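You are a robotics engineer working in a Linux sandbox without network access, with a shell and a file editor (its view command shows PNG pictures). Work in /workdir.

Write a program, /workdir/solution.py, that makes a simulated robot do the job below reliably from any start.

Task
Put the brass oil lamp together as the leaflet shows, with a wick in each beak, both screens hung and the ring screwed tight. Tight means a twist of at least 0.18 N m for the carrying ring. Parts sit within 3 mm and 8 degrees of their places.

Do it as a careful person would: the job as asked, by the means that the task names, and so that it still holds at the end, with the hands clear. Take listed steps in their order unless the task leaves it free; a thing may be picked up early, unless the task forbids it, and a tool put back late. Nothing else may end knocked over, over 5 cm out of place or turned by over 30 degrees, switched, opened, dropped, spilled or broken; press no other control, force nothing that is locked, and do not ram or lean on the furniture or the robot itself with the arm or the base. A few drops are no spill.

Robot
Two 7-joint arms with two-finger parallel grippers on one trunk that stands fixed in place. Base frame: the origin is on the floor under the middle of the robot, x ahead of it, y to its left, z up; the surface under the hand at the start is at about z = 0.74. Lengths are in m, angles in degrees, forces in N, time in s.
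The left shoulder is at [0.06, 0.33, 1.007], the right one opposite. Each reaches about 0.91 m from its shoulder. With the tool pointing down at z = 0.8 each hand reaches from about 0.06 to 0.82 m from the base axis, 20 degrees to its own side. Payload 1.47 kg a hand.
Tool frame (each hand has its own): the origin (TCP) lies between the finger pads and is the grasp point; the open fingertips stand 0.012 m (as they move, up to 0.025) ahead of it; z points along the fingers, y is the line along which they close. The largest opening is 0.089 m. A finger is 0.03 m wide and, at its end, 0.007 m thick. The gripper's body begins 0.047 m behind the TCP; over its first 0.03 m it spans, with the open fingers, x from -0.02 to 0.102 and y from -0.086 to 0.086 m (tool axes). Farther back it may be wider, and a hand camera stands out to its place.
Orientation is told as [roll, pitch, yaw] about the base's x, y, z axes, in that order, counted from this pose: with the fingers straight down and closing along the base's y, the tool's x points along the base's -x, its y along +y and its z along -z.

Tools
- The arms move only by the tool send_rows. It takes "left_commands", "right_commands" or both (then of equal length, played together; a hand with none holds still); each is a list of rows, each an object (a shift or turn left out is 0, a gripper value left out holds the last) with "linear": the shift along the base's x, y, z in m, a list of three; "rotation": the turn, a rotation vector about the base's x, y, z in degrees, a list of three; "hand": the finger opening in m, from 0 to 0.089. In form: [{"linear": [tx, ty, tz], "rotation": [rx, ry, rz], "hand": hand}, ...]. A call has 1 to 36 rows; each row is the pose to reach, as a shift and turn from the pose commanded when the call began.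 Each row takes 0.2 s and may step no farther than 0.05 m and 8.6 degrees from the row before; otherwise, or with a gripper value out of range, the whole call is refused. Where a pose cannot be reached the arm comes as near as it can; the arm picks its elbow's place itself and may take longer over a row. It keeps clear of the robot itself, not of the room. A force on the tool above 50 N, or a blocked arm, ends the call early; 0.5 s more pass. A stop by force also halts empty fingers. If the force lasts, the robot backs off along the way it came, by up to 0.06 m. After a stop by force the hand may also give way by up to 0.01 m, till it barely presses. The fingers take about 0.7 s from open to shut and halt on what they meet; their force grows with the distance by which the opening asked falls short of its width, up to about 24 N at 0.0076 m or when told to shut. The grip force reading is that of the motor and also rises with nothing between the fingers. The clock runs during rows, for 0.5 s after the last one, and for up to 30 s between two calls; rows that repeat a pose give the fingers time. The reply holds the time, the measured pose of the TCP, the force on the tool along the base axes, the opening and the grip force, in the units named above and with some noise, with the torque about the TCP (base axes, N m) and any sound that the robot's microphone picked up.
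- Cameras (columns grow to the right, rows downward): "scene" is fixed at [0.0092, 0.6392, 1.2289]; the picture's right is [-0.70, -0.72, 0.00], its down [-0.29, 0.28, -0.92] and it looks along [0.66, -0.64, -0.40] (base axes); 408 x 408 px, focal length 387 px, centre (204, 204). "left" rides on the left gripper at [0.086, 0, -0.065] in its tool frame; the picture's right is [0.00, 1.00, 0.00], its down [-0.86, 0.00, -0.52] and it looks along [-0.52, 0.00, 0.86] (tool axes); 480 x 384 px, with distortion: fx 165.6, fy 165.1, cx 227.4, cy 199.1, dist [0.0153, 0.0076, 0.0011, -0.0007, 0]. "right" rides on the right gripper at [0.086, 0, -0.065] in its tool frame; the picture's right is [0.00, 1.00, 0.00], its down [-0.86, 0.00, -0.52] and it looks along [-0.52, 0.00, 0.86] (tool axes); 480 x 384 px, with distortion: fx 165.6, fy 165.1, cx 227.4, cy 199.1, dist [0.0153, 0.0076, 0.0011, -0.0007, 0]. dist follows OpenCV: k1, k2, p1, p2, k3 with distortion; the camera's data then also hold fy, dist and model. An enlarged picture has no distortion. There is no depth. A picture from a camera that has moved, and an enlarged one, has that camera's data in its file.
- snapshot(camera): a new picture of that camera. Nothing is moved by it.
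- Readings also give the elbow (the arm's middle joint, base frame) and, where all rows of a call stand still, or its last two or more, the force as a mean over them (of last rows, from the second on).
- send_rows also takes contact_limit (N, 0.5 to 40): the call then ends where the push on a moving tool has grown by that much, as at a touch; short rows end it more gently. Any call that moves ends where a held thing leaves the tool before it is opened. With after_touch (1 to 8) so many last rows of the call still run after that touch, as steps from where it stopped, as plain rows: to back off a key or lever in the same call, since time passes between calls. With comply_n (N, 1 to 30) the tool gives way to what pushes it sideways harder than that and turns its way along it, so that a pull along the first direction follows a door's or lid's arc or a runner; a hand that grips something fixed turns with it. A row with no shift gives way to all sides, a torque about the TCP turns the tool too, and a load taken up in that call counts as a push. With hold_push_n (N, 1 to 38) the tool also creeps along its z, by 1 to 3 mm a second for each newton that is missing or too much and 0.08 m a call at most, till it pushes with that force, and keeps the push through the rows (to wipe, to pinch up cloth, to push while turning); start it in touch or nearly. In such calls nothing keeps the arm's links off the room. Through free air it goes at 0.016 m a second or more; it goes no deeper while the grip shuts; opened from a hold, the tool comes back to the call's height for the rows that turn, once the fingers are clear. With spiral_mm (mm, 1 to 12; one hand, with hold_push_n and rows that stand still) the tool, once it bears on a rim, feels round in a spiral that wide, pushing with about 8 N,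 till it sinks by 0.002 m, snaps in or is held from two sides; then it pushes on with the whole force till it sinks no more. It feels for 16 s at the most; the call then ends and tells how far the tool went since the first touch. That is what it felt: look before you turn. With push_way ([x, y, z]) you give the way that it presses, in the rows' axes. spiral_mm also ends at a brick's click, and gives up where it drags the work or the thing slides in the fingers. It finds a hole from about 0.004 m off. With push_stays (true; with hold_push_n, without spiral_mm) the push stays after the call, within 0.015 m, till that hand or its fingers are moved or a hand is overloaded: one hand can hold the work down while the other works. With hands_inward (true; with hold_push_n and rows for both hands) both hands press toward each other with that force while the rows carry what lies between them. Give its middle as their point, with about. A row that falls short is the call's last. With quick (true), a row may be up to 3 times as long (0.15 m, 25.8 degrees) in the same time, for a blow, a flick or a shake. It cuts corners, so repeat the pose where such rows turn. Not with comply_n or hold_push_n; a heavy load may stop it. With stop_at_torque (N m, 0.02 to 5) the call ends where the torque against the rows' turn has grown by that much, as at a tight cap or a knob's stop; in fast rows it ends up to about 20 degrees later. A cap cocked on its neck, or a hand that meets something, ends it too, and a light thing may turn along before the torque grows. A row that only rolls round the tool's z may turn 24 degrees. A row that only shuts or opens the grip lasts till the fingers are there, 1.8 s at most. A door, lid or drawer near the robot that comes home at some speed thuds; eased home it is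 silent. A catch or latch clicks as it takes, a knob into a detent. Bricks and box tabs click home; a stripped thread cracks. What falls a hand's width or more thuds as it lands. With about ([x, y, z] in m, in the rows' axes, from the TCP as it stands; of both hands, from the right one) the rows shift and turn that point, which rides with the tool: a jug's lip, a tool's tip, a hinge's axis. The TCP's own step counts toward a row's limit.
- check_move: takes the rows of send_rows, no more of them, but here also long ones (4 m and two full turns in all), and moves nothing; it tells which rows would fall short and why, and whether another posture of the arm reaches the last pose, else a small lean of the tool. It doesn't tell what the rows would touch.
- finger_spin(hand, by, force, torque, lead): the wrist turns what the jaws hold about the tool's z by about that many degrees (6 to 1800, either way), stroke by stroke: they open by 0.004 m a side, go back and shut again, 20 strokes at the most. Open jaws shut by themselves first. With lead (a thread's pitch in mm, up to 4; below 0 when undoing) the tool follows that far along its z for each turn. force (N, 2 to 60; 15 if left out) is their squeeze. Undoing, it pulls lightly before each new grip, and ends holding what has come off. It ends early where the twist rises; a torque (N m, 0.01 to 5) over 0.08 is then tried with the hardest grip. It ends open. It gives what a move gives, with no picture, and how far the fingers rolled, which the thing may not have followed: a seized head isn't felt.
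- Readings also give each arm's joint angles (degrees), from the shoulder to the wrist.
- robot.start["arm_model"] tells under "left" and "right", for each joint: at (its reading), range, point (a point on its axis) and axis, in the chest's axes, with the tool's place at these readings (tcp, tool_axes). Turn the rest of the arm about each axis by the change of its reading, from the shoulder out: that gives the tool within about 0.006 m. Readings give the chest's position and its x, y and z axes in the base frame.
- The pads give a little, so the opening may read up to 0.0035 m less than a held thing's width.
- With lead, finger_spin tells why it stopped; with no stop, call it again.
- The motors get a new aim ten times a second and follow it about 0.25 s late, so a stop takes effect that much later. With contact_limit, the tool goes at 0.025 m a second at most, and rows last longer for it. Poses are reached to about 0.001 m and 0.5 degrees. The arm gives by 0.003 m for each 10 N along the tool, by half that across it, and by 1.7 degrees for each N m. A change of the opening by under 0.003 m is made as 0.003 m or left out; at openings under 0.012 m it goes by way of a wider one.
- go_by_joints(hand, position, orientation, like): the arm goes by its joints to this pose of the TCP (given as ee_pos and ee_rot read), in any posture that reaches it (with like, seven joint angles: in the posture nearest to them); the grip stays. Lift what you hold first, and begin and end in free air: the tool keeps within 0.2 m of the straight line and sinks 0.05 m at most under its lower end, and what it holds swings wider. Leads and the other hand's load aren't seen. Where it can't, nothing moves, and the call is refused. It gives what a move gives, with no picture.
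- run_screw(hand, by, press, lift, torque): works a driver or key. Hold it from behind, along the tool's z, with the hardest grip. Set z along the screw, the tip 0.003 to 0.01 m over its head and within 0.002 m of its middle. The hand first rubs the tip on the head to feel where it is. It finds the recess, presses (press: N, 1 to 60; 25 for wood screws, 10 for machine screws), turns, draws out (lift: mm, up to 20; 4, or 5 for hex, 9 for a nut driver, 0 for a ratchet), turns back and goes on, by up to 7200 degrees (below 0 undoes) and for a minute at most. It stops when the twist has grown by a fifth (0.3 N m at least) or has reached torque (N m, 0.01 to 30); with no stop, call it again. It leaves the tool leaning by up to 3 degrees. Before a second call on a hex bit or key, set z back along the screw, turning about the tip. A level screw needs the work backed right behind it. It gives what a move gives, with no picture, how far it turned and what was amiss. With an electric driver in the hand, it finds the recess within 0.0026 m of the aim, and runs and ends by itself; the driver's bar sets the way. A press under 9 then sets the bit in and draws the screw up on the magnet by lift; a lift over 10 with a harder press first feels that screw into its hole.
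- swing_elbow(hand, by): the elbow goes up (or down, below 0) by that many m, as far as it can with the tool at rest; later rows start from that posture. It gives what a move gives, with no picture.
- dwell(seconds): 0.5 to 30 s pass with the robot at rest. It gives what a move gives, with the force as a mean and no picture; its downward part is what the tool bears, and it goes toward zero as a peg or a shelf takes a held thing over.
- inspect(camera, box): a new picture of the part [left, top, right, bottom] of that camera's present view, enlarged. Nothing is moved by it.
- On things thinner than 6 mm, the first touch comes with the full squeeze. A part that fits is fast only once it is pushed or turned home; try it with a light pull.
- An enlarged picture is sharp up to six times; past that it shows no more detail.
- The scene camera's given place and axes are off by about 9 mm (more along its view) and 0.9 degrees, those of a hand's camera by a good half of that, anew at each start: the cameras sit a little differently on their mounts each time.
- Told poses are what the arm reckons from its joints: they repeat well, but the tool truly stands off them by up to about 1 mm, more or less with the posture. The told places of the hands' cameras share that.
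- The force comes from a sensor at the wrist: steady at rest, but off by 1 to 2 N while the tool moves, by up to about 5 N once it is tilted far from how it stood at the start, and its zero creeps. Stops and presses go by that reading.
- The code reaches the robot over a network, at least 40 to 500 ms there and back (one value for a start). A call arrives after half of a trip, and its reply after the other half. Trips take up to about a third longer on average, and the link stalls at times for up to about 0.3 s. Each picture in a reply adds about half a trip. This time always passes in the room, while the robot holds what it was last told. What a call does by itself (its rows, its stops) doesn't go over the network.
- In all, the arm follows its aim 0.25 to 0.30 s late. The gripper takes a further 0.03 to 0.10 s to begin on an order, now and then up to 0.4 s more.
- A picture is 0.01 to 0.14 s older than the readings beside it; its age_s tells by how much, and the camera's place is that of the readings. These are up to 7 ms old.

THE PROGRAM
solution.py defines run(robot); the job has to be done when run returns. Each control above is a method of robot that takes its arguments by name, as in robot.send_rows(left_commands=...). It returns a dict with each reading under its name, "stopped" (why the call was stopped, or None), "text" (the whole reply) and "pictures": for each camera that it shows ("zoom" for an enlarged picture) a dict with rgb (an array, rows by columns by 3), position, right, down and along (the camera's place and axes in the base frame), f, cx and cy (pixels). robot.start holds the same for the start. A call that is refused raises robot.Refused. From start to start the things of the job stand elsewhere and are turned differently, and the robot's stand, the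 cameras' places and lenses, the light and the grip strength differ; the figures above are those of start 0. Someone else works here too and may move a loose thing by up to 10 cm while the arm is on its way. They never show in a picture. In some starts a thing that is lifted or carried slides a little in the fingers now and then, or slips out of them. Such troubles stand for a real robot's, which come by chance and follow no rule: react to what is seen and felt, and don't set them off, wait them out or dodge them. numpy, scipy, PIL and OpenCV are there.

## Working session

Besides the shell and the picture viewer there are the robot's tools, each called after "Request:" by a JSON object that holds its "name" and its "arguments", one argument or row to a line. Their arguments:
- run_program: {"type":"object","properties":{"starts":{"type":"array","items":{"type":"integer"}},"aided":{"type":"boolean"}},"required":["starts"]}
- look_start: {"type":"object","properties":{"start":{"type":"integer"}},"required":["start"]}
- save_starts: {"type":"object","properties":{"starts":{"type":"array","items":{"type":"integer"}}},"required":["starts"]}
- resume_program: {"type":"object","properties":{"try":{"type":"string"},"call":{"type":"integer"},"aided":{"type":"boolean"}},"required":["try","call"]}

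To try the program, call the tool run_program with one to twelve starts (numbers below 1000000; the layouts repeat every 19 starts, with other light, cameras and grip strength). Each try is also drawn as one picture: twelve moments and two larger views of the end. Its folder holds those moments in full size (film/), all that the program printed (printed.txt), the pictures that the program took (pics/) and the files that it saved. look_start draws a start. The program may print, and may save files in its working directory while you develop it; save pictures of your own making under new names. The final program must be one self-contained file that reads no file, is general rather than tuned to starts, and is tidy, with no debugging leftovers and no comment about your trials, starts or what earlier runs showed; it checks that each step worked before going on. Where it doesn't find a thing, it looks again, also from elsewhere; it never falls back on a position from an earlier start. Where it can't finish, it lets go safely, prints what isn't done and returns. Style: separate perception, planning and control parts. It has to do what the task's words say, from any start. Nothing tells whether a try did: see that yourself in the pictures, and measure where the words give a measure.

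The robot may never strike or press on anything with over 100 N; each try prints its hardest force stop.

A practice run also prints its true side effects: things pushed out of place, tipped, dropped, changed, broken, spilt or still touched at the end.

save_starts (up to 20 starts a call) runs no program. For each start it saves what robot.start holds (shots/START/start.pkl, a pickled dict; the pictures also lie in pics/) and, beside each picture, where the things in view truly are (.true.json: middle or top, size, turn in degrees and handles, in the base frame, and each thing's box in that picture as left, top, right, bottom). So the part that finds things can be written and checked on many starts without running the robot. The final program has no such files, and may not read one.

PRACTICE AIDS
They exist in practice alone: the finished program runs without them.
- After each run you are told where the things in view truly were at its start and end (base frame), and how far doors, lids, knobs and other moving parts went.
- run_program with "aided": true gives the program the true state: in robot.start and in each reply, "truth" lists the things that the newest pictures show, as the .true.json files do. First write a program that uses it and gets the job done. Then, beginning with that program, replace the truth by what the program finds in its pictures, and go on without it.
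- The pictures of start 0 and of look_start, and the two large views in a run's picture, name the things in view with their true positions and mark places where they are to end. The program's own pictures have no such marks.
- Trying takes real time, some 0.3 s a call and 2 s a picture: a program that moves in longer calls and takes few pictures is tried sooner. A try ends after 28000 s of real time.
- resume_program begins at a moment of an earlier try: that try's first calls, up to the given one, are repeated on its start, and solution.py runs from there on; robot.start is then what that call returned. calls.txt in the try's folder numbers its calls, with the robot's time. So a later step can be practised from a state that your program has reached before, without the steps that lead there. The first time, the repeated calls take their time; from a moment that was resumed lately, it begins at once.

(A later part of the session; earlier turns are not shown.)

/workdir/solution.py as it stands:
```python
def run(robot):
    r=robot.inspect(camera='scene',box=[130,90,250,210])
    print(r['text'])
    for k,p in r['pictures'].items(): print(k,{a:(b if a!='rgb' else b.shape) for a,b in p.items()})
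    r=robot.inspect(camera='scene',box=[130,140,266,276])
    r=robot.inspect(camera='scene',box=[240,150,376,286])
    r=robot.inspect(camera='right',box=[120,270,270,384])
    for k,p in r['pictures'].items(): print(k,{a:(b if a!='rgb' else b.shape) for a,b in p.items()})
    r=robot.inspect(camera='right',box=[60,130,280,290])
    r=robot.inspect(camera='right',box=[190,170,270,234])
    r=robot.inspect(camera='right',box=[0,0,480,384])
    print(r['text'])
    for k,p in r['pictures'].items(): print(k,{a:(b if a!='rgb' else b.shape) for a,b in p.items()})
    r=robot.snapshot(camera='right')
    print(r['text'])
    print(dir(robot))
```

View /workdir/v/a.png

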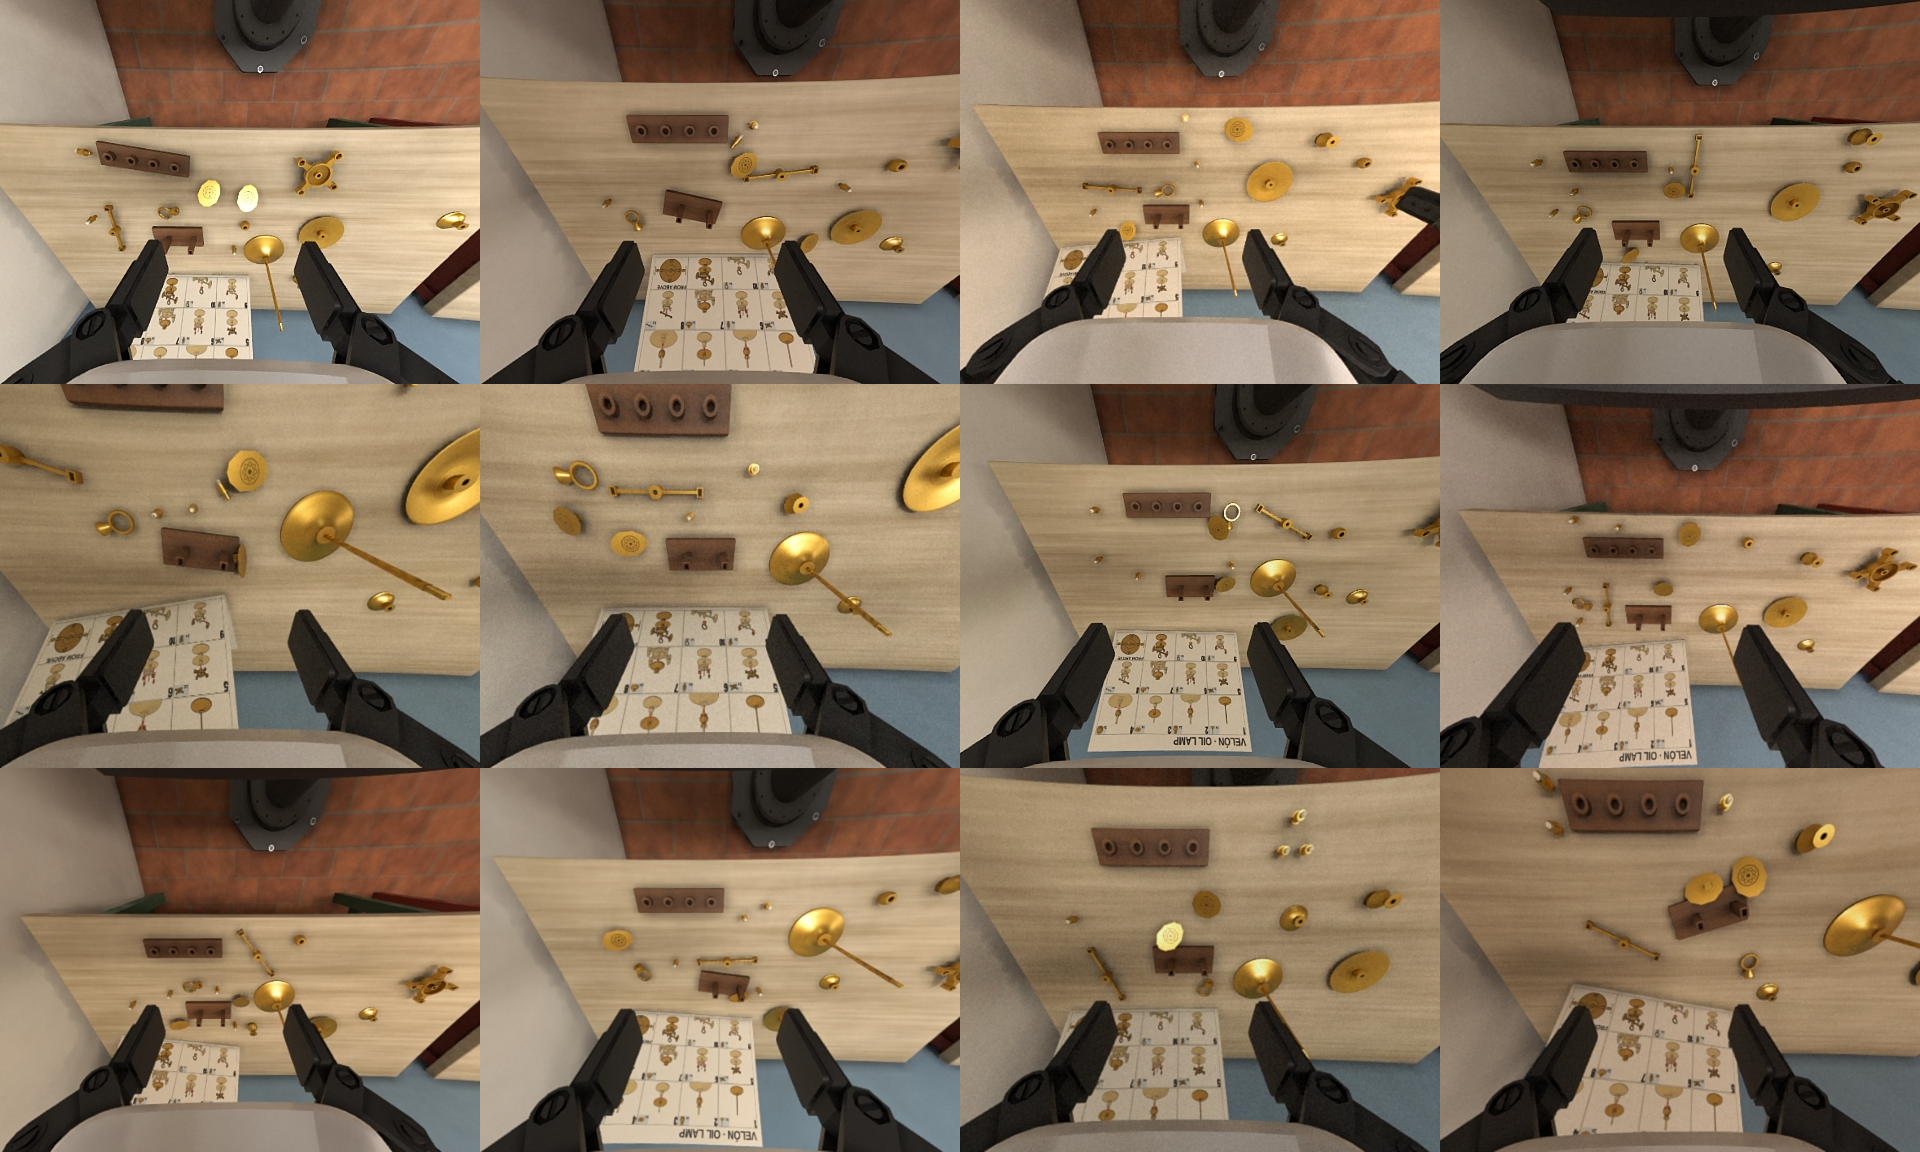

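View /workdir/v/b.png

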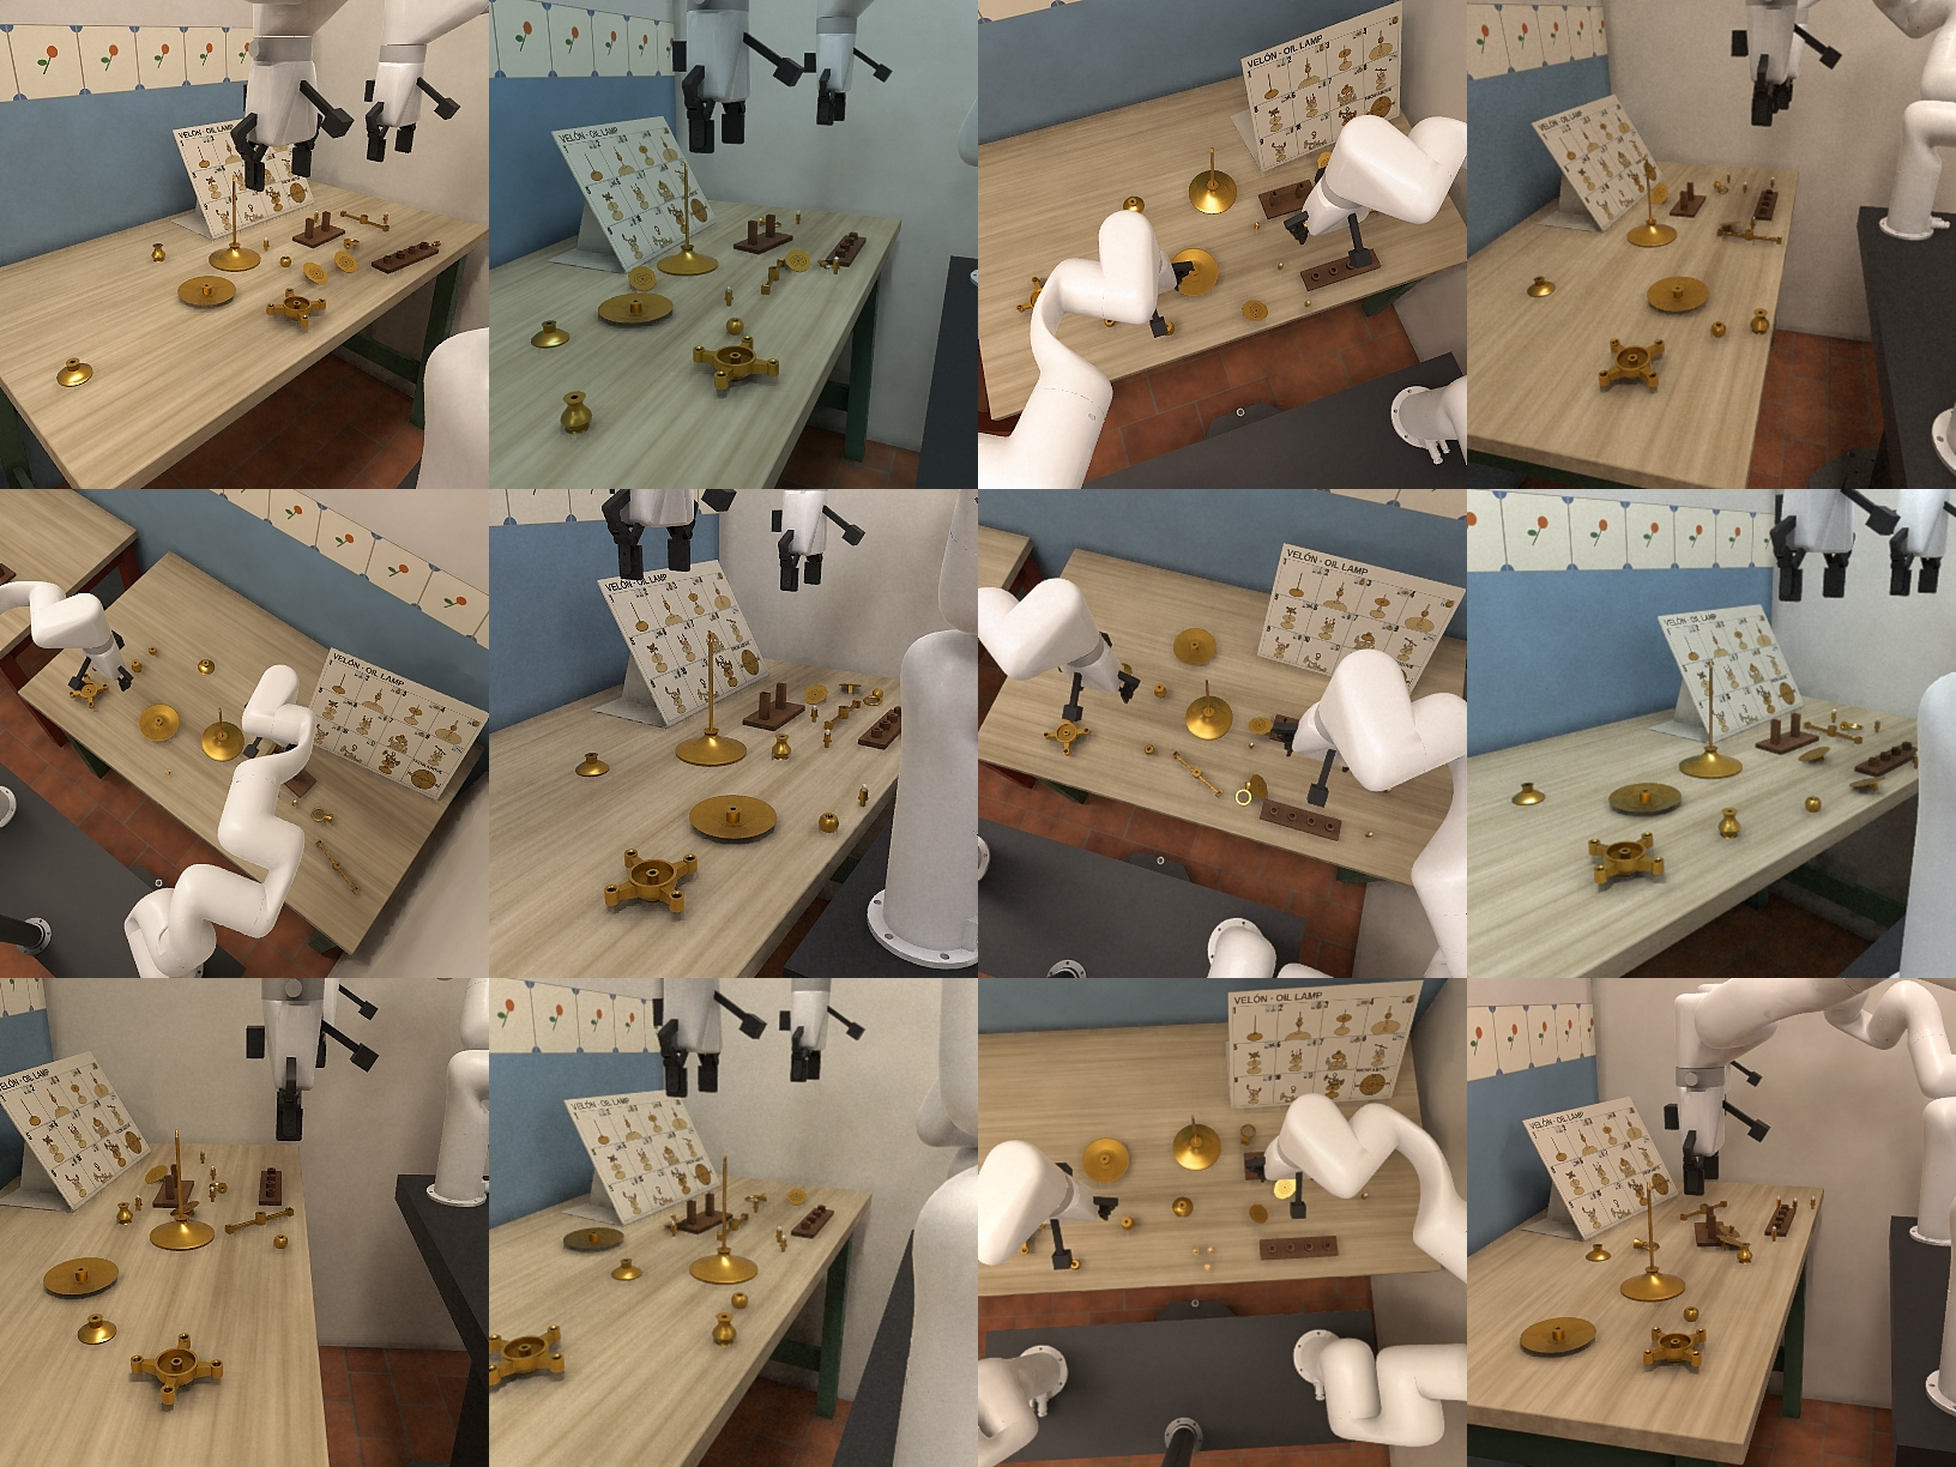

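```bash
cd /workdir; ls runs/002_start0 runs/002_start0/*/; cat runs/002_start0/calls.txt; python3 - <<'E'
import pickle,numpy as np
from scipy.spatial.transform import Rotation as R
np.set_printoptions(precision=4,suppress=True,linewidth=200)
R0=np.diag([-1.,1,-1])
for s in range(19):
    d=pickle.load(open(f'shots/{s}/start.pkl','rb'))
    for h in ['left','right']:
        Rm=R.from_euler('xyz',d[h+'_ee_rot'],degrees=True).as_matrix()@R0
        p=d['pictures'][h]
        print(s,h,d[h+'_ee_pos'],d[h+'_ee_rot'],Rm.T@(p['position']-d[h+'_ee_pos']),Rm.T@p['along'],Rm.T@p['right'],p['f'],p['cx'],p['cy'],p['rgb'].shape[:2],p.get('dist'),d['chest position'] if h=='left' else '')
E
```

```text
runs/002_start0:
calls.txt
film
film.png
pics
printed.txt
solution.py

runs/002_start0/film/:
00_0s.png
01_0s.png
02_0s.png
03_0s.png
04_0s.png
05_0s.png
06_2s.png
07_2s.png
08_2s.png
09_2s.png
10_2s.png
11_2s.png

runs/002_start0/pics/:
000_left.json
000_left.png
000_right.json
000_right.png
000_scene.json
000_scene.png
001_zoom.json
001_zoom.png
002_zoom.json
002_zoom.png
003_zoom.json
003_zoom.png
004_zoom.json
004_zoom.png
005_zoom.json
005_zoom.png
006_zoom.json
006_zoom.png
007_zoom.json
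007_zoom.png
008_right.json
008_right.png
1 0.1 s inspect
2 0.4 s inspect
3 0.7 s inspect
4 0.9 s inspect
5 1.2 s inspect
6 1.4 s inspect
7 1.7 s inspect
8 2.0 s snapshot
0 left [0.4389, 0.1471, 1.0496] [0.0, 0.0, 0.0] [ 0.0869  0.0007 -0.0641] [-0.5176  0.0001  0.8557] [0.0002 1.     0.    ] 165.6 227.4 199.1 (384, 480) [ 0.0153  0.0076  0.0011 -0.0007  0.    ] [-0.0001, 0.0001, 1.0069]
0 right [0.4361, -0.1544, 1.0363] [-0.1, 0.1, 0.0] [ 0.086  -0.0002 -0.0642] [-0.5181  0.0007  0.8553] [ 0.0011  1.     -0.0002] 165.6 227.4 199.1 (384, 480) [ 0.0153  0.0076  0.0011 -0.0007  0.    ] 
1 left [0.4522, 0.0969, 1.0329] [0.0, 0.0, 0.0] [ 0.0865 -0.0006 -0.0642] [-0.515   0.0006  0.8571] [-0.0013  1.     -0.0015] 165.6 227.4 199.1 (384, 480) [ 0.0153  0.0076  0.0011 -0.0007  0.    ] [-0.0, 0.0, 1.0071]
1 right [0.4091, -0.3436, 1.0315] [0.0, 0.0, 0.0] [ 0.0866  0.0009 -0.0645] [-0.5155  0.0005  0.8569] [-0.0013  1.     -0.0013] 165.6 227.4 199.1 (384, 480) [ 0.0153  0.0076  0.0011 -0.0007  0.    ] 
2 left [0.4415, 0.1385, 0.9851] [0.0, 0.0, 0.1] [ 0.087  -0.0001 -0.0639] [-0.5171 -0.0008  0.856 ] [-0.0005  1.      0.0007] 165.6 227.4 199.1 (384, 480) [ 0.0153  0.0076  0.0011 -0.0007  0.    ] [0.0, 0.0, 1.0071]
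2 right [0.4234, -0.1871, 1.0859] [0.0, -0.1, 0.0] [ 0.0856  0.0003 -0.0637] [-0.517  -0.0005  0.856 ] [-0.0003  1.      0.0005] 165.6 227.4 199.1 (384, 480) [ 0.0153  0.0076  0.0011 -0.0007  0.    ] 
3 left [0.39, 0.0378, 1.0895] [0.0, 0.0, 0.0] [ 0.087   0.0009 -0.0639] [-0.518   0.0008  0.8553] [ 0.0002  1.     -0.0009] 165.6 227.4 199.1 (384, 480) [ 0.0153  0.0076  0.0011 -0.0007  0.    ] [-0.0, 0.0001, 1.0071]
3 right [0.3839, -0.2587, 1.0588] [0.0, 0.0, 0.0] [ 0.0859 -0.0002 -0.0643] [-0.5179  0.0004  0.8555] [-0.001   1.     -0.0011] 165.6 227.4 199.1 (384, 480) [ 0.0153  0.0076  0.0011 -0.0007  0.    ] 
4 left [0.4877, 0.2173, 0.9969] [0.0, 0.0, 0.0] [ 0.0869  0.0002 -0.064 ] [-0.5178  0.0025  0.8555] [ 0.0021  1.     -0.0016] 165.6 227.4 199.1 (384, 480) [ 0.0153  0.0076  0.0011 -0.0007  0.    ] [0.0001, -0.0001, 1.0068]
4 right [0.6033, -0.2049, 0.985] [0.0, 0.0, -0.1] [ 0.0866 -0.0003 -0.0636] [-0.5186  0.0025  0.855 ] [ 0.0023  1.     -0.0016] 165.6 227.4 199.1 (384, 480) [ 0.0153  0.0076  0.0011 -0.0007  0.    ] 
5 left [0.4554, 0.2584, 1.0768] [0.2, -0.2, -0.3] [ 0.0869  0.0011 -0.0641] [-0.5169  0.      0.8561] [0.0006 1.     0.0003] 165.6 227.4 199.1 (384, 480) [ 0.0153  0.0076  0.0011 -0.0007  0.    ] [-0.0, -0.0001, 1.007]
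5 right [0.4402, -0.142, 1.0135] [0.0, 0.0, 0.0] [ 0.0858 -0.0008 -0.0643] [-0.5176 -0.0002  0.8556] [0.0009 1.     0.0008] 165.6 227.4 199.1 (384, 480) [ 0.0153  0.0076  0.0011 -0.0007  0.    ] 
6 left [0.4585, 0.0625, 1.0172] [0.1, 0.1, 0.0] [ 0.0873  0.     -0.0641] [-0.5174 -0.0023  0.8558] [-0.0018  1.      0.0015] 165.6 227.4 199.1 (384, 480) [ 0.0153  0.0076  0.0011 -0.0007  0.    ] [-0.0002, 0.0001, 1.007]
6 right [0.4132, -0.3622, 1.0941] [0.0, 0.0, -0.1] [ 0.0855  0.0004 -0.0643] [-0.5177 -0.0012  0.8555] [-0.0014  1.      0.0006] 165.6 227.4 199.1 (384, 480) [ 0.0153  0.0076  0.0011 -0.0007  0.    ] 
7 left [0.3717, 0.1236, 1.0899] [0.0, 0.0, 0.0] [ 0.0868  0.0006 -0.0639] [-0.517 -0.001  0.856] [-0.0005  1.      0.0009] 165.6 227.4 199.1 (384, 480) [ 0.0153  0.0076  0.0011 -0.0007  0.    ] [-0.0, -0.0001, 1.007]
7 right [0.3621, -0.1487, 1.0851] [0.0, 0.0, -0.1] [ 0.0857 -0.0003 -0.0645] [-0.5169 -0.0002  0.8561] [0.0002 1.     0.0003] 165.6 227.4 199.1 (384, 480) [ 0.0153  0.0076  0.0011 -0.0007  0.    ] 
8 left [0.4457, 0.125, 1.0272] [0.0, -0.1, -0.1] [ 0.0872  0.0006 -0.0642] [-0.5158  0.0002  0.8567] [0.0008 1.     0.0003] 165.6 227.4 199.1 (384, 480) [ 0.0153  0.0076  0.0011 -0.0007  0.    ] [0.0, 0.0001, 1.0071]
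8 right [0.3913, -0.2466, 1.0532] [-0.1, 0.0, 0.0] [ 0.0856  0.0001 -0.0645] [-0.5167 -0.0002  0.8561] [-0.0001  1.      0.0003] 165.6 227.4 199.1 (384, 480) [ 0.0153  0.0076  0.0011 -0.0007  0.    ] 
9 left [0.4627, 0.0105, 1.0668] [0.0, 0.0, 0.0] [ 0.0863 -0.0008 -0.0645] [-0.5181  0.0002  0.8553] [-0.0001  1.     -0.0002] 165.6 227.4 199.1 (384, 480) [ 0.0153  0.0076  0.0011 -0.0007  0.    ] [0.0, 0.0001, 1.007]
9 right [0.394, -0.3391, 1.0716] [0.0, 0.0, 0.0] [ 0.0867  0.0006 -0.0644] [-0.5177  0.0004  0.8555] [-0.0006  1.     -0.0008] 165.6 227.4 199.1 (384, 480) [ 0.0153  0.0076  0.0011 -0.0007  0.    ] 
10 left [0.3644, 0.1437, 1.0934] [0.0, 0.0, -0.1] [ 0.0862 -0.0008 -0.0642] [-0.5172  0.0004  0.8558] [0.0013 1.     0.0003] 165.6 227.4 199.1 (384, 480) [ 0.0153  0.0076  0.0011 -0.0007  0.    ] [-0.0, -0.0, 1.0071]
10 right [0.4361, -0.2433, 1.0298] [0.1, -0.1, -0.1] [ 0.0868  0.0003 -0.0646] [-0.5167 -0.0003  0.8561] [0.0013 1.     0.001 ] 165.6 227.4 199.1 (384, 480) [ 0.0153  0.0076  0.0011 -0.0007  0.    ] 
11 left [0.4793, 0.1788, 0.9856] [0.0, 0.0, 0.0] [ 0.0872 -0.0001 -0.0642] [-0.5157 -0.0001  0.8567] [0.0001 1.     0.0001] 165.6 227.4 199.1 (384, 480) [ 0.0153  0.0076  0.0011 -0.0007  0.    ] [0.0, -0.0002, 1.0071]
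11 right [0.5749, -0.3091, 1.0069] [0.0, 0.0, 0.0] [ 0.0857  0.0004 -0.0644] [-0.5168 -0.0013  0.8562] [-0.001   1.      0.0009] 165.6 227.4 199.1 (384, 480) [ 0.0153  0.0076  0.0011 -0.0007  0.    ] 
12 left [0.4454, 0.1251, 0.9839] [0.0, 0.0, 0.0] [ 0.0861 -0.0009 -0.064 ] [-0.517  -0.0019  0.856 ] [-0.0001  1.      0.0022] 165.6 227.4 199.1 (384, 480) [ 0.0153  0.0076  0.0011 -0.0007  0.    ] [0.0001, -0.0, 1.0069]
12 right [0.5589, -0.3522, 1.0176] [0.0, -0.1, 0.0] [ 0.0866  0.0002 -0.0646] [-0.516  -0.0024  0.8566] [-0.001   1.      0.0022] 165.6 227.4 199.1 (384, 480) [ 0.0153  0.0076  0.0011 -0.0007  0.    ] 
13 left [0.3805, 0.092, 1.059] [0.0, 0.0, -0.1] [ 0.0859 -0.0009 -0.0637] [-0.5165  0.0002  0.8562] [0.0017 1.     0.0007] 165.6 227.4 199.1 (384, 480) [ 0.0153  0.0076  0.0011 -0.0007  0.    ] [-0.0001, 0.0001, 1.007]
13 right [0.3982, -0.236, 1.075] [0.0, 0.0, 0.0] [ 0.0872  0.0004 -0.0641] [-0.5169 -0.0009  0.8561] [0.0012 1.     0.0017] 165.6 227.4 199.1 (384, 480) [ 0.0153  0.0076  0.0011 -0.0007  0.    ] 
14 left [0.4554, 0.079, 1.0162] [0.1, 0.1, 0.0] [ 0.0853 -0.0002 -0.064 ] [-0.5169 -0.0026  0.8561] [-0.0028  1.      0.0013] 165.6 227.4 199.1 (384, 480) [ 0.0153  0.0076  0.0011 -0.0007  0.    ] [0.0, -0.0001, 1.0067]
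14 right [0.3976, -0.2364, 1.0487] [0.0, 0.0, 0.1] [ 0.0869 -0.0001 -0.0641] [-0.5172 -0.0016  0.8559] [-0.0023  1.      0.0005] 165.6 227.4 199.1 (384, 480) [ 0.0153  0.0076  0.0011 -0.0007  0.    ] 
15 left [0.4599, 0.0509, 0.9912] [0.0, 0.0, -0.1] [ 0.0858  0.0005 -0.0639] [-0.5161 -0.0006  0.8565] [-0.0025  1.     -0.0008] 165.6 227.4 199.1 (384, 480) [ 0.0153  0.0076  0.0011 -0.0007  0.    ] [0.0001, -0.0001, 1.0071]
15 right [0.431, -0.4741, 1.0226] [0.0, 0.0, 0.0] [ 0.0865 -0.001  -0.0641] [-0.5164  0.0002  0.8564] [-0.0022  1.     -0.0015] 165.6 227.4 199.1 (384, 480) [ 0.0153  0.0076  0.0011 -0.0007  0.    ] 
16 left [0.3791, 0.097, 1.0845] [0.0, 0.0, 0.0] [ 0.0866 -0.0005 -0.064 ] [-0.5157 -0.0009  0.8568] [-0.0012  1.      0.0004] 165.6 227.4 199.1 (384, 480) [ 0.0153  0.0076  0.0011 -0.0007  0.    ] [0.0001, 0.0001, 1.0071]
16 right [0.3886, -0.2514, 1.091] [0.0, -0.1, 0.0] [ 0.0863  0.0009 -0.0642] [-0.5154 -0.0004  0.8569] [-0.001  1.     0.   ] 165.6 227.4 199.1 (384, 480) [ 0.0153  0.0076  0.0011 -0.0007  0.    ] 
17 left [0.4595, 0.0521, 0.9953] [0.0, 0.0, 0.0] [ 0.0852  0.0004 -0.0643] [-0.517  -0.0018  0.856 ] [-0.0009  1.      0.0017] 165.6 227.4 199.1 (384, 480) [ 0.0153  0.0076  0.0011 -0.0007  0.    ] [-0.0001, -0.0002, 1.007]
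17 right [0.3865, -0.2552, 1.094] [0.0, 0.0, -0.2] [ 0.0863 -0.0005 -0.0644] [-0.5184 -0.0017  0.8552] [-0.0008  1.      0.0014] 165.6 227.4 199.1 (384, 480) [ 0.0153  0.0076  0.0011 -0.0007  0.    ] 
18 left [0.3827, 0.0828, 1.08] [-0.1, -0.1, 0.0] [ 0.0857  0.0001 -0.0642] [-0.5175 -0.0002  0.8557] [-0.0007  1.     -0.0002] 165.6 227.4 199.1 (384, 480) [ 0.0153  0.0076  0.0011 -0.0007  0.    ] [0.0001, 0.0, 1.007]
18 right [0.3986, -0.3782, 1.0866] [0.0, 0.0, 0.0] [ 0.0869 -0.0005 -0.0646] [-0.517   0.0003  0.856 ] [-0.0007  1.     -0.0008] 165.6 227.4 199.1 (384, 480) [ 0.0153  0.0076  0.0011 -0.0007  0.    ] 
```

```bash
cd /workdir; mkdir -p dev; cat > dev/base.py <<'E'
import numpy as np, pickle, cv2
from scipy.spatial.transform import Rotation as Rot
np.set_printoptions(precision=4,suppress=True,linewidth=200)
R0=np.diag([-1.,1,-1])
def rpy(r,p,y): return Rot.from_euler('xyz',[r,p,y],degrees=True).as_matrix()@R0
class Bot:
    def __init__(s,robot):
        s.r=robot; s.last=robot.start; s.cmd={}
        for h in('left','right'):
            s.cmd[h]=s.pose(h)
        s.log=[]
    def pose(s,h):
        return np.array(s.last[h+'_ee_pos'],float),rpy(*s.last[h+'_ee_rot'])
    def move(s,h,p=None,R=None,hand=None,step=0.04,ang=8.,hold=0,**kw):
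        p0,Q0=s.cmd[h]
        p=p0 if p is None else np.array(p,float); R=Q0 if R is None else R
        rv=Rot.from_matrix(R@Q0.T).as_rotvec(degrees=True)
        n=max(1,int(np.ceil(max(np.linalg.norm(p-p0)/step,np.linalg.norm(rv)/ang))))
        if n+hold>36:
            s.move(h,(p+p0)/2,Rot.from_rotvec(rv/2,degrees=True).as_matrix()@Q0,hand,step,ang,**kw)
            return s.move(h,p,R,hand,step,ang,hold,**kw)
        rows=[]
        for i in list(range(1,n+1))+[n]*hold:
            row={'linear':list((p-p0)*i/n),'rotation':list(rv*i/n)}
            if hand is not None: row['hand']=hand
            rows.append(row)
        s.last=s.r.send_rows(**{h+'_commands':rows},**kw)
        s.cmd[h]=(p,R)
        if s.last['stopped']: s.cmd[h]=s.pose(h); print('STOP',s.last['stopped'])
        e=s.pose(h)[0]-p
        if np.linalg.norm(e)>0.003: print('short',h,p,e)
        return s.last
    def look(s,h,target,dist,az,el):
        """put the camera at dist from target, looking along azimuth az, el degrees below level"""
        az,el=np.radians([az,el])
        d=np.array([np.cos(el)*np.cos(az),np.cos(el)*np.sin(az),-np.sin(el)])
        R=rpy(0,np.degrees(el)-58.85,np.degrees(az))
        p=np.array(target)-d*dist-R@np.array([.086,0,-.064])
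        return p,R
    def zoom(s,h,P,half,name=None):
        c=s.last['pictures'][h] if 'pictures' in s.last and h in s.last['pictures'] else s.r.snapshot(camera=h)['pictures'][h]
        q=np.array(P)-c['position']; q=np.array([q@c['right'],q@c['down'],q@c['along']])
        u=c['cx']+c['f']*q[0]/q[2]; v=c['cy']+c['f']*q[1]/q[2]
        w=max(half/np.linalg.norm(q)*c['f']*1.25,40); hh=w*.8
        u=np.clip(u,w,480-w); v=np.clip(v,hh,384-hh)
        r=s.r.inspect(camera=h,box=[int(u-w),int(v-hh),int(u+w),int(v+hh)])
        z=r['pictures']['zoom']
        s.log.append(dict(name=name,hand=h,pic=z,pose=s.pose(h),truth=r.get('truth')))
        if name: cv2.imwrite(name+'.png',z['rgb'][...,::-1])
        return z
    def save(s): pickle.dump(s.log,open('log.pkl','wb'))
E
cat > dev/e1.py <<'E'
def run(robot):
    b=Bot(robot)
    r=b.move('left',[.35,.4,1.1]); print(r['text'],r.keys(),r['pictures'].keys())
    p,R=b.look('right',[.70,-.194,.89],.30,0,35); print(p)
    b.move('right',p,R)
    r=robot.snapshot(camera='right')
    k=0
    for v in range(60,260,60):
        for u in range(90,340,80):
            z=robot.inspect(camera='right',box=[u,v,u+90,v+72])
E
cat dev/base.py dev/e1.py > solution.py
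```

```text
(no output)
```

Request:
{"name": "run_program", "arguments": {
  "starts": [5]
}}

```text
start 5: the program ran to its end; ended at 11 s after 19 calls; force stops 0; side effects: none; picture: runs/003_start5/film.png
truly, at the start (base frame, m): lamp foot middle [0.502, 0.061, 0.844], turned -177.0 degrees; lamp baluster middle [0.389, 0.017, 0.759], turned 150.0 degrees; drip dish middle [0.347, 0.248, 0.75], turned 25.0 degrees; brass bead middle [0.227, 0.198, 0.75], turned 157.0 degrees; oil font middle [0.339, 0.436, 0.755], turned -112.0 degrees; wick holder middle [0.41, -0.169, 0.757], turned -102.0 degrees; wick holder middle [0.21, 0.111, 0.757], turned 107.0 degrees; wick holder middle [0.339, -0.063, 0.757], turned 28.0 degrees; domed cover middle [0.626, 0.225, 0.753], turned 94.0 degrees; screen arm middle [0.371, -0.224, 0.751], turned -90.0 degrees; lamp screen middle [0.461, -0.295, 0.746], turned 93.0 degrees; lamp screen middle [0.42, -0.392, 0.746], turned -67.0 degrees; carrying ring middle [0.35, -0.348, 0.748], turned -179.0 degrees; screen rest middle [0.487, -0.15, 0.772], turned -90.0 degrees; wick stand middle [0.272, -0.2, 0.753], turned -90.0 degrees; leaflet middle [0.727, -0.194, 0.873], turned -90.0 degrees
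truly, at the end (base frame, m): lamp foot middle [0.502, 0.061, 0.844], turned -177.0 degrees; lamp baluster middle [0.389, 0.017, 0.759], turned 150.0 degrees; drip dish middle [0.347, 0.248, 0.75], turned 25.0 degrees; brass bead middle [0.227, 0.198, 0.75], turned 157.0 degrees; oil font middle [0.339, 0.436, 0.755], turned -112.0 degrees; wick holder middle [0.41, -0.169, 0.757], turned -102.0 degrees; wick holder middle [0.21, 0.111, 0.757], turned 107.0 degrees; wick holder middle [0.339, -0.063, 0.757], turned 28.0 degrees; domed cover middle [0.626, 0.225, 0.753], turned 94.0 degrees; screen arm middle [0.371, -0.224, 0.751], turned -90.0 degrees; lamp screen middle [0.461, -0.295, 0.746], turned 93.0 degrees; lamp screen middle [0.42, -0.392, 0.746], turned -67.0 degrees; carrying ring middle [0.35, -0.348, 0.748], turned -179.0 degrees; leaflet middle [0.727, -0.194, 0.873], turned -90.0 degrees; screen rest middle [0.487, -0.15, 0.772], turned -90.0 degrees; wick stand middle [0.272, -0.2, 0.753], turned -90.0 degrees
time: 1.9
left_ee_pos: [0.3491, 0.4007, 1.0999]
left_ee_rot: [0.2, -0.2, -0.2]
left_ft_force: [0.3, -0.1, 0.1]
left_wrist_torque: [0.01, 0.04, 0.0]
left_finger_gap: 0.0888
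left_grip_force: 0.0
left_joint angles: [49.4, -50.1, -36.6, 124.2, -27.9, 98.4, -160.8]
left_elbow: [-0.045, 0.5001, 1.2271]
right_ee_pos: [0.4402, -0.1419, 1.0135]
right_ee_rot: [0.0, 0.0, 0.0]
right_ft_force: [0.1, 0.0, -0.1]
right_wrist_torque: [0.0, 0.01, 0.0]
right_finger_gap: 0.0888
right_grip_force: 0.1
right_joint angles: [83.3, -17.1, -51.0, 119.9, -14.0, 71.7, -142.0]
right_elbow: [0.0941, -0.3891, 1.2969]
left joints allow a turn about the tool's z of: [70.0, -360.0]
chest position: [-0.0, -0.0001, 1.007]
chest axes: [[1.0, 0.0001, 0.0], [-0.0001, 1.0, 0.0], [0.0, 0.0, 1.0]] dict_keys(['stopped', 'text', 'time', 'left_ee_pos', 'left_ee_rot', 'left_ft_force', 'left_wrist_torque', 'left_finger_gap', 'left_grip_force', 'left_joint angles', 'left_elbow', 'right_ee_pos', 'right_ee_rot', 'right_ft_force', 'right_wrist_torque', 'right_finger_gap', 'right_grip_force', 'right_joint angles', 'right_elbow', "left joints allow a turn about the tool's z of", 'chest position', 'chest axes', 'pictures']) dict_keys([])
[ 0.5588 -0.194   1.0383]
```

```bash
cd /workdir; ls runs/003_start5/pics/*.png | head -30; python3 - <<'E'
from PIL import Image
import glob
fs=sorted(glob.glob('runs/003_start5/pics/*.png'))
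Image.open(fs[3]).rotate(180).resize((960,768)).save('v/a.png')
E
```

```text
runs/003_start5/pics/000_left.png
runs/003_start5/pics/000_right.png
runs/003_start5/pics/000_scene.png
runs/003_start5/pics/003_right.png
runs/003_start5/pics/004_zoom.png
runs/003_start5/pics/005_zoom.png
runs/003_start5/pics/006_zoom.png
runs/003_start5/pics/008_zoom.png
runs/003_start5/pics/009_zoom.png
runs/003_start5/pics/010_zoom.png
runs/003_start5/pics/011_zoom.png
runs/003_start5/pics/012_zoom.png
runs/003_start5/pics/013_zoom.png
runs/003_start5/pics/014_zoom.png
runs/003_start5/pics/015_zoom.png
runs/003_start5/pics/016_zoom.png
runs/003_start5/pics/017_zoom.png
runs/003_start5/pics/018_zoom.png
runs/003_start5/pics/019_zoom.png
runs/003_start5/pics/021_zoom.png
```

View /workdir/v/a.png

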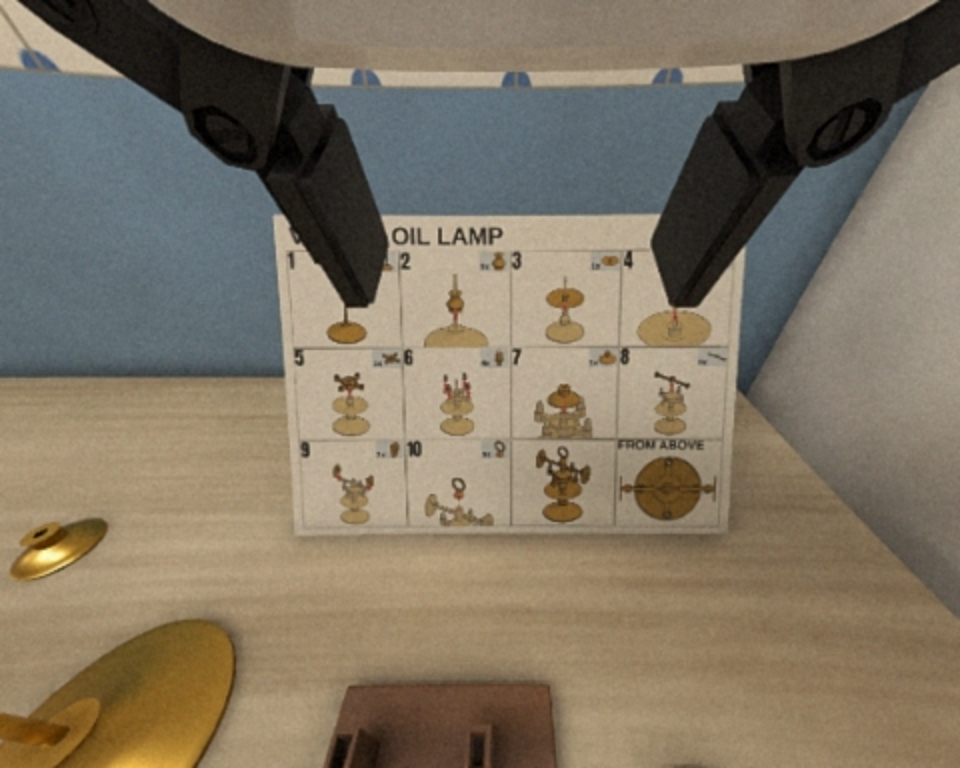

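```bash
cd /workdir; cat > dev/e1.py <<'E'
def run(robot):
    b=Bot(robot)
    r=b.move('left',[.35,.4,1.1])
    for row,(x,z) in enumerate([(.765,.925),(.715,.855),(.665,.785)]):
      for col in range(4):
        T=[x,-.194+.15-.1*col,z]
        p,R=b.look('right',T,.22,0,35)
        b.move('right',p,R)
        b.zoom('right',T,.062,f'c{row*4+col:02d}')
E
cat dev/base.py dev/e1.py > solution.py
```

```text
(no output)
```

Request:
{"name": "run_program", "arguments": {
  "starts": [5]
}}

```text
start 5: the program ran to its end; ended at 37 s after 37 calls; force stops 0; side effects: none; picture: runs/004_start5/film.png
truly, at the start (base frame, m): lamp foot middle [0.502, 0.061, 0.844], turned -177.0 degrees; lamp baluster middle [0.389, 0.017, 0.759], turned 150.0 degrees; drip dish middle [0.347, 0.248, 0.75], turned 25.0 degrees; brass bead middle [0.227, 0.198, 0.75], turned 157.0 degrees; oil font middle [0.339, 0.436, 0.755], turned -112.0 degrees; wick holder middle [0.41, -0.169, 0.757], turned -102.0 degrees; wick holder middle [0.21, 0.111, 0.757], turned 107.0 degrees; wick holder middle [0.339, -0.063, 0.757], turned 28.0 degrees; domed cover middle [0.626, 0.225, 0.753], turned 94.0 degrees; screen arm middle [0.371, -0.224, 0.751], turned -90.0 degrees; lamp screen middle [0.461, -0.295, 0.746], turned 93.0 degrees; lamp screen middle [0.42, -0.392, 0.746], turned -67.0 degrees; carrying ring middle [0.35, -0.348, 0.748], turned -179.0 degrees; screen rest middle [0.487, -0.15, 0.772], turned -90.0 degrees; wick stand middle [0.272, -0.2, 0.753], turned -90.0 degrees; leaflet middle [0.727, -0.194, 0.873], turned -90.0 degrees
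truly, at the end (base frame, m): lamp foot middle [0.502, 0.061, 0.844], turned -177.0 degrees; lamp baluster middle [0.389, 0.017, 0.759], turned 150.0 degrees; drip dish middle [0.347, 0.248, 0.75], turned 25.0 degrees; brass bead middle [0.227, 0.198, 0.75], turned 157.0 degrees; oil font middle [0.339, 0.436, 0.755], turned -112.0 degrees; wick holder middle [0.41, -0.169, 0.757], turned -102.0 degrees; wick holder middle [0.21, 0.111, 0.757], turned 107.0 degrees; wick holder middle [0.339, -0.063, 0.757], turned 28.0 degrees; domed cover middle [0.626, 0.225, 0.753], turned 94.0 degrees; screen arm middle [0.371, -0.224, 0.751], turned -90.0 degrees; lamp screen middle [0.461, -0.295, 0.746], turned 93.0 degrees; lamp screen middle [0.42, -0.392, 0.746], turned -67.0 degrees; carrying ring middle [0.35, -0.348, 0.748], turned -179.0 degrees; leaflet middle [0.727, -0.194, 0.873], turned -90.0 degrees; screen rest middle [0.487, -0.15, 0.772], turned -90.0 degrees; wick stand middle [0.272, -0.2, 0.753], turned -90.0 degrees
```

```bash
cd /workdir; d=$(ls -d runs/*|tail -1); ls $d; python3 - <<E
from PIL import Image
import glob
fs=sorted(glob.glob('$d/c??.png'))
M=Image.new('RGB',(480*4,384*3))
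for k,f in enumerate(fs): M.paste(Image.open(f).rotate(180),(k%4*480,k//4*384))
M.save('v/a.png')
E
```

```text
c00.png
c01.png
c02.png
c03.png
c04.png
c05.png
c06.png
c07.png
c08.png
c09.png
c10.png
c11.png
calls.txt
film
film.png
pics
printed.txt
solution.py
```

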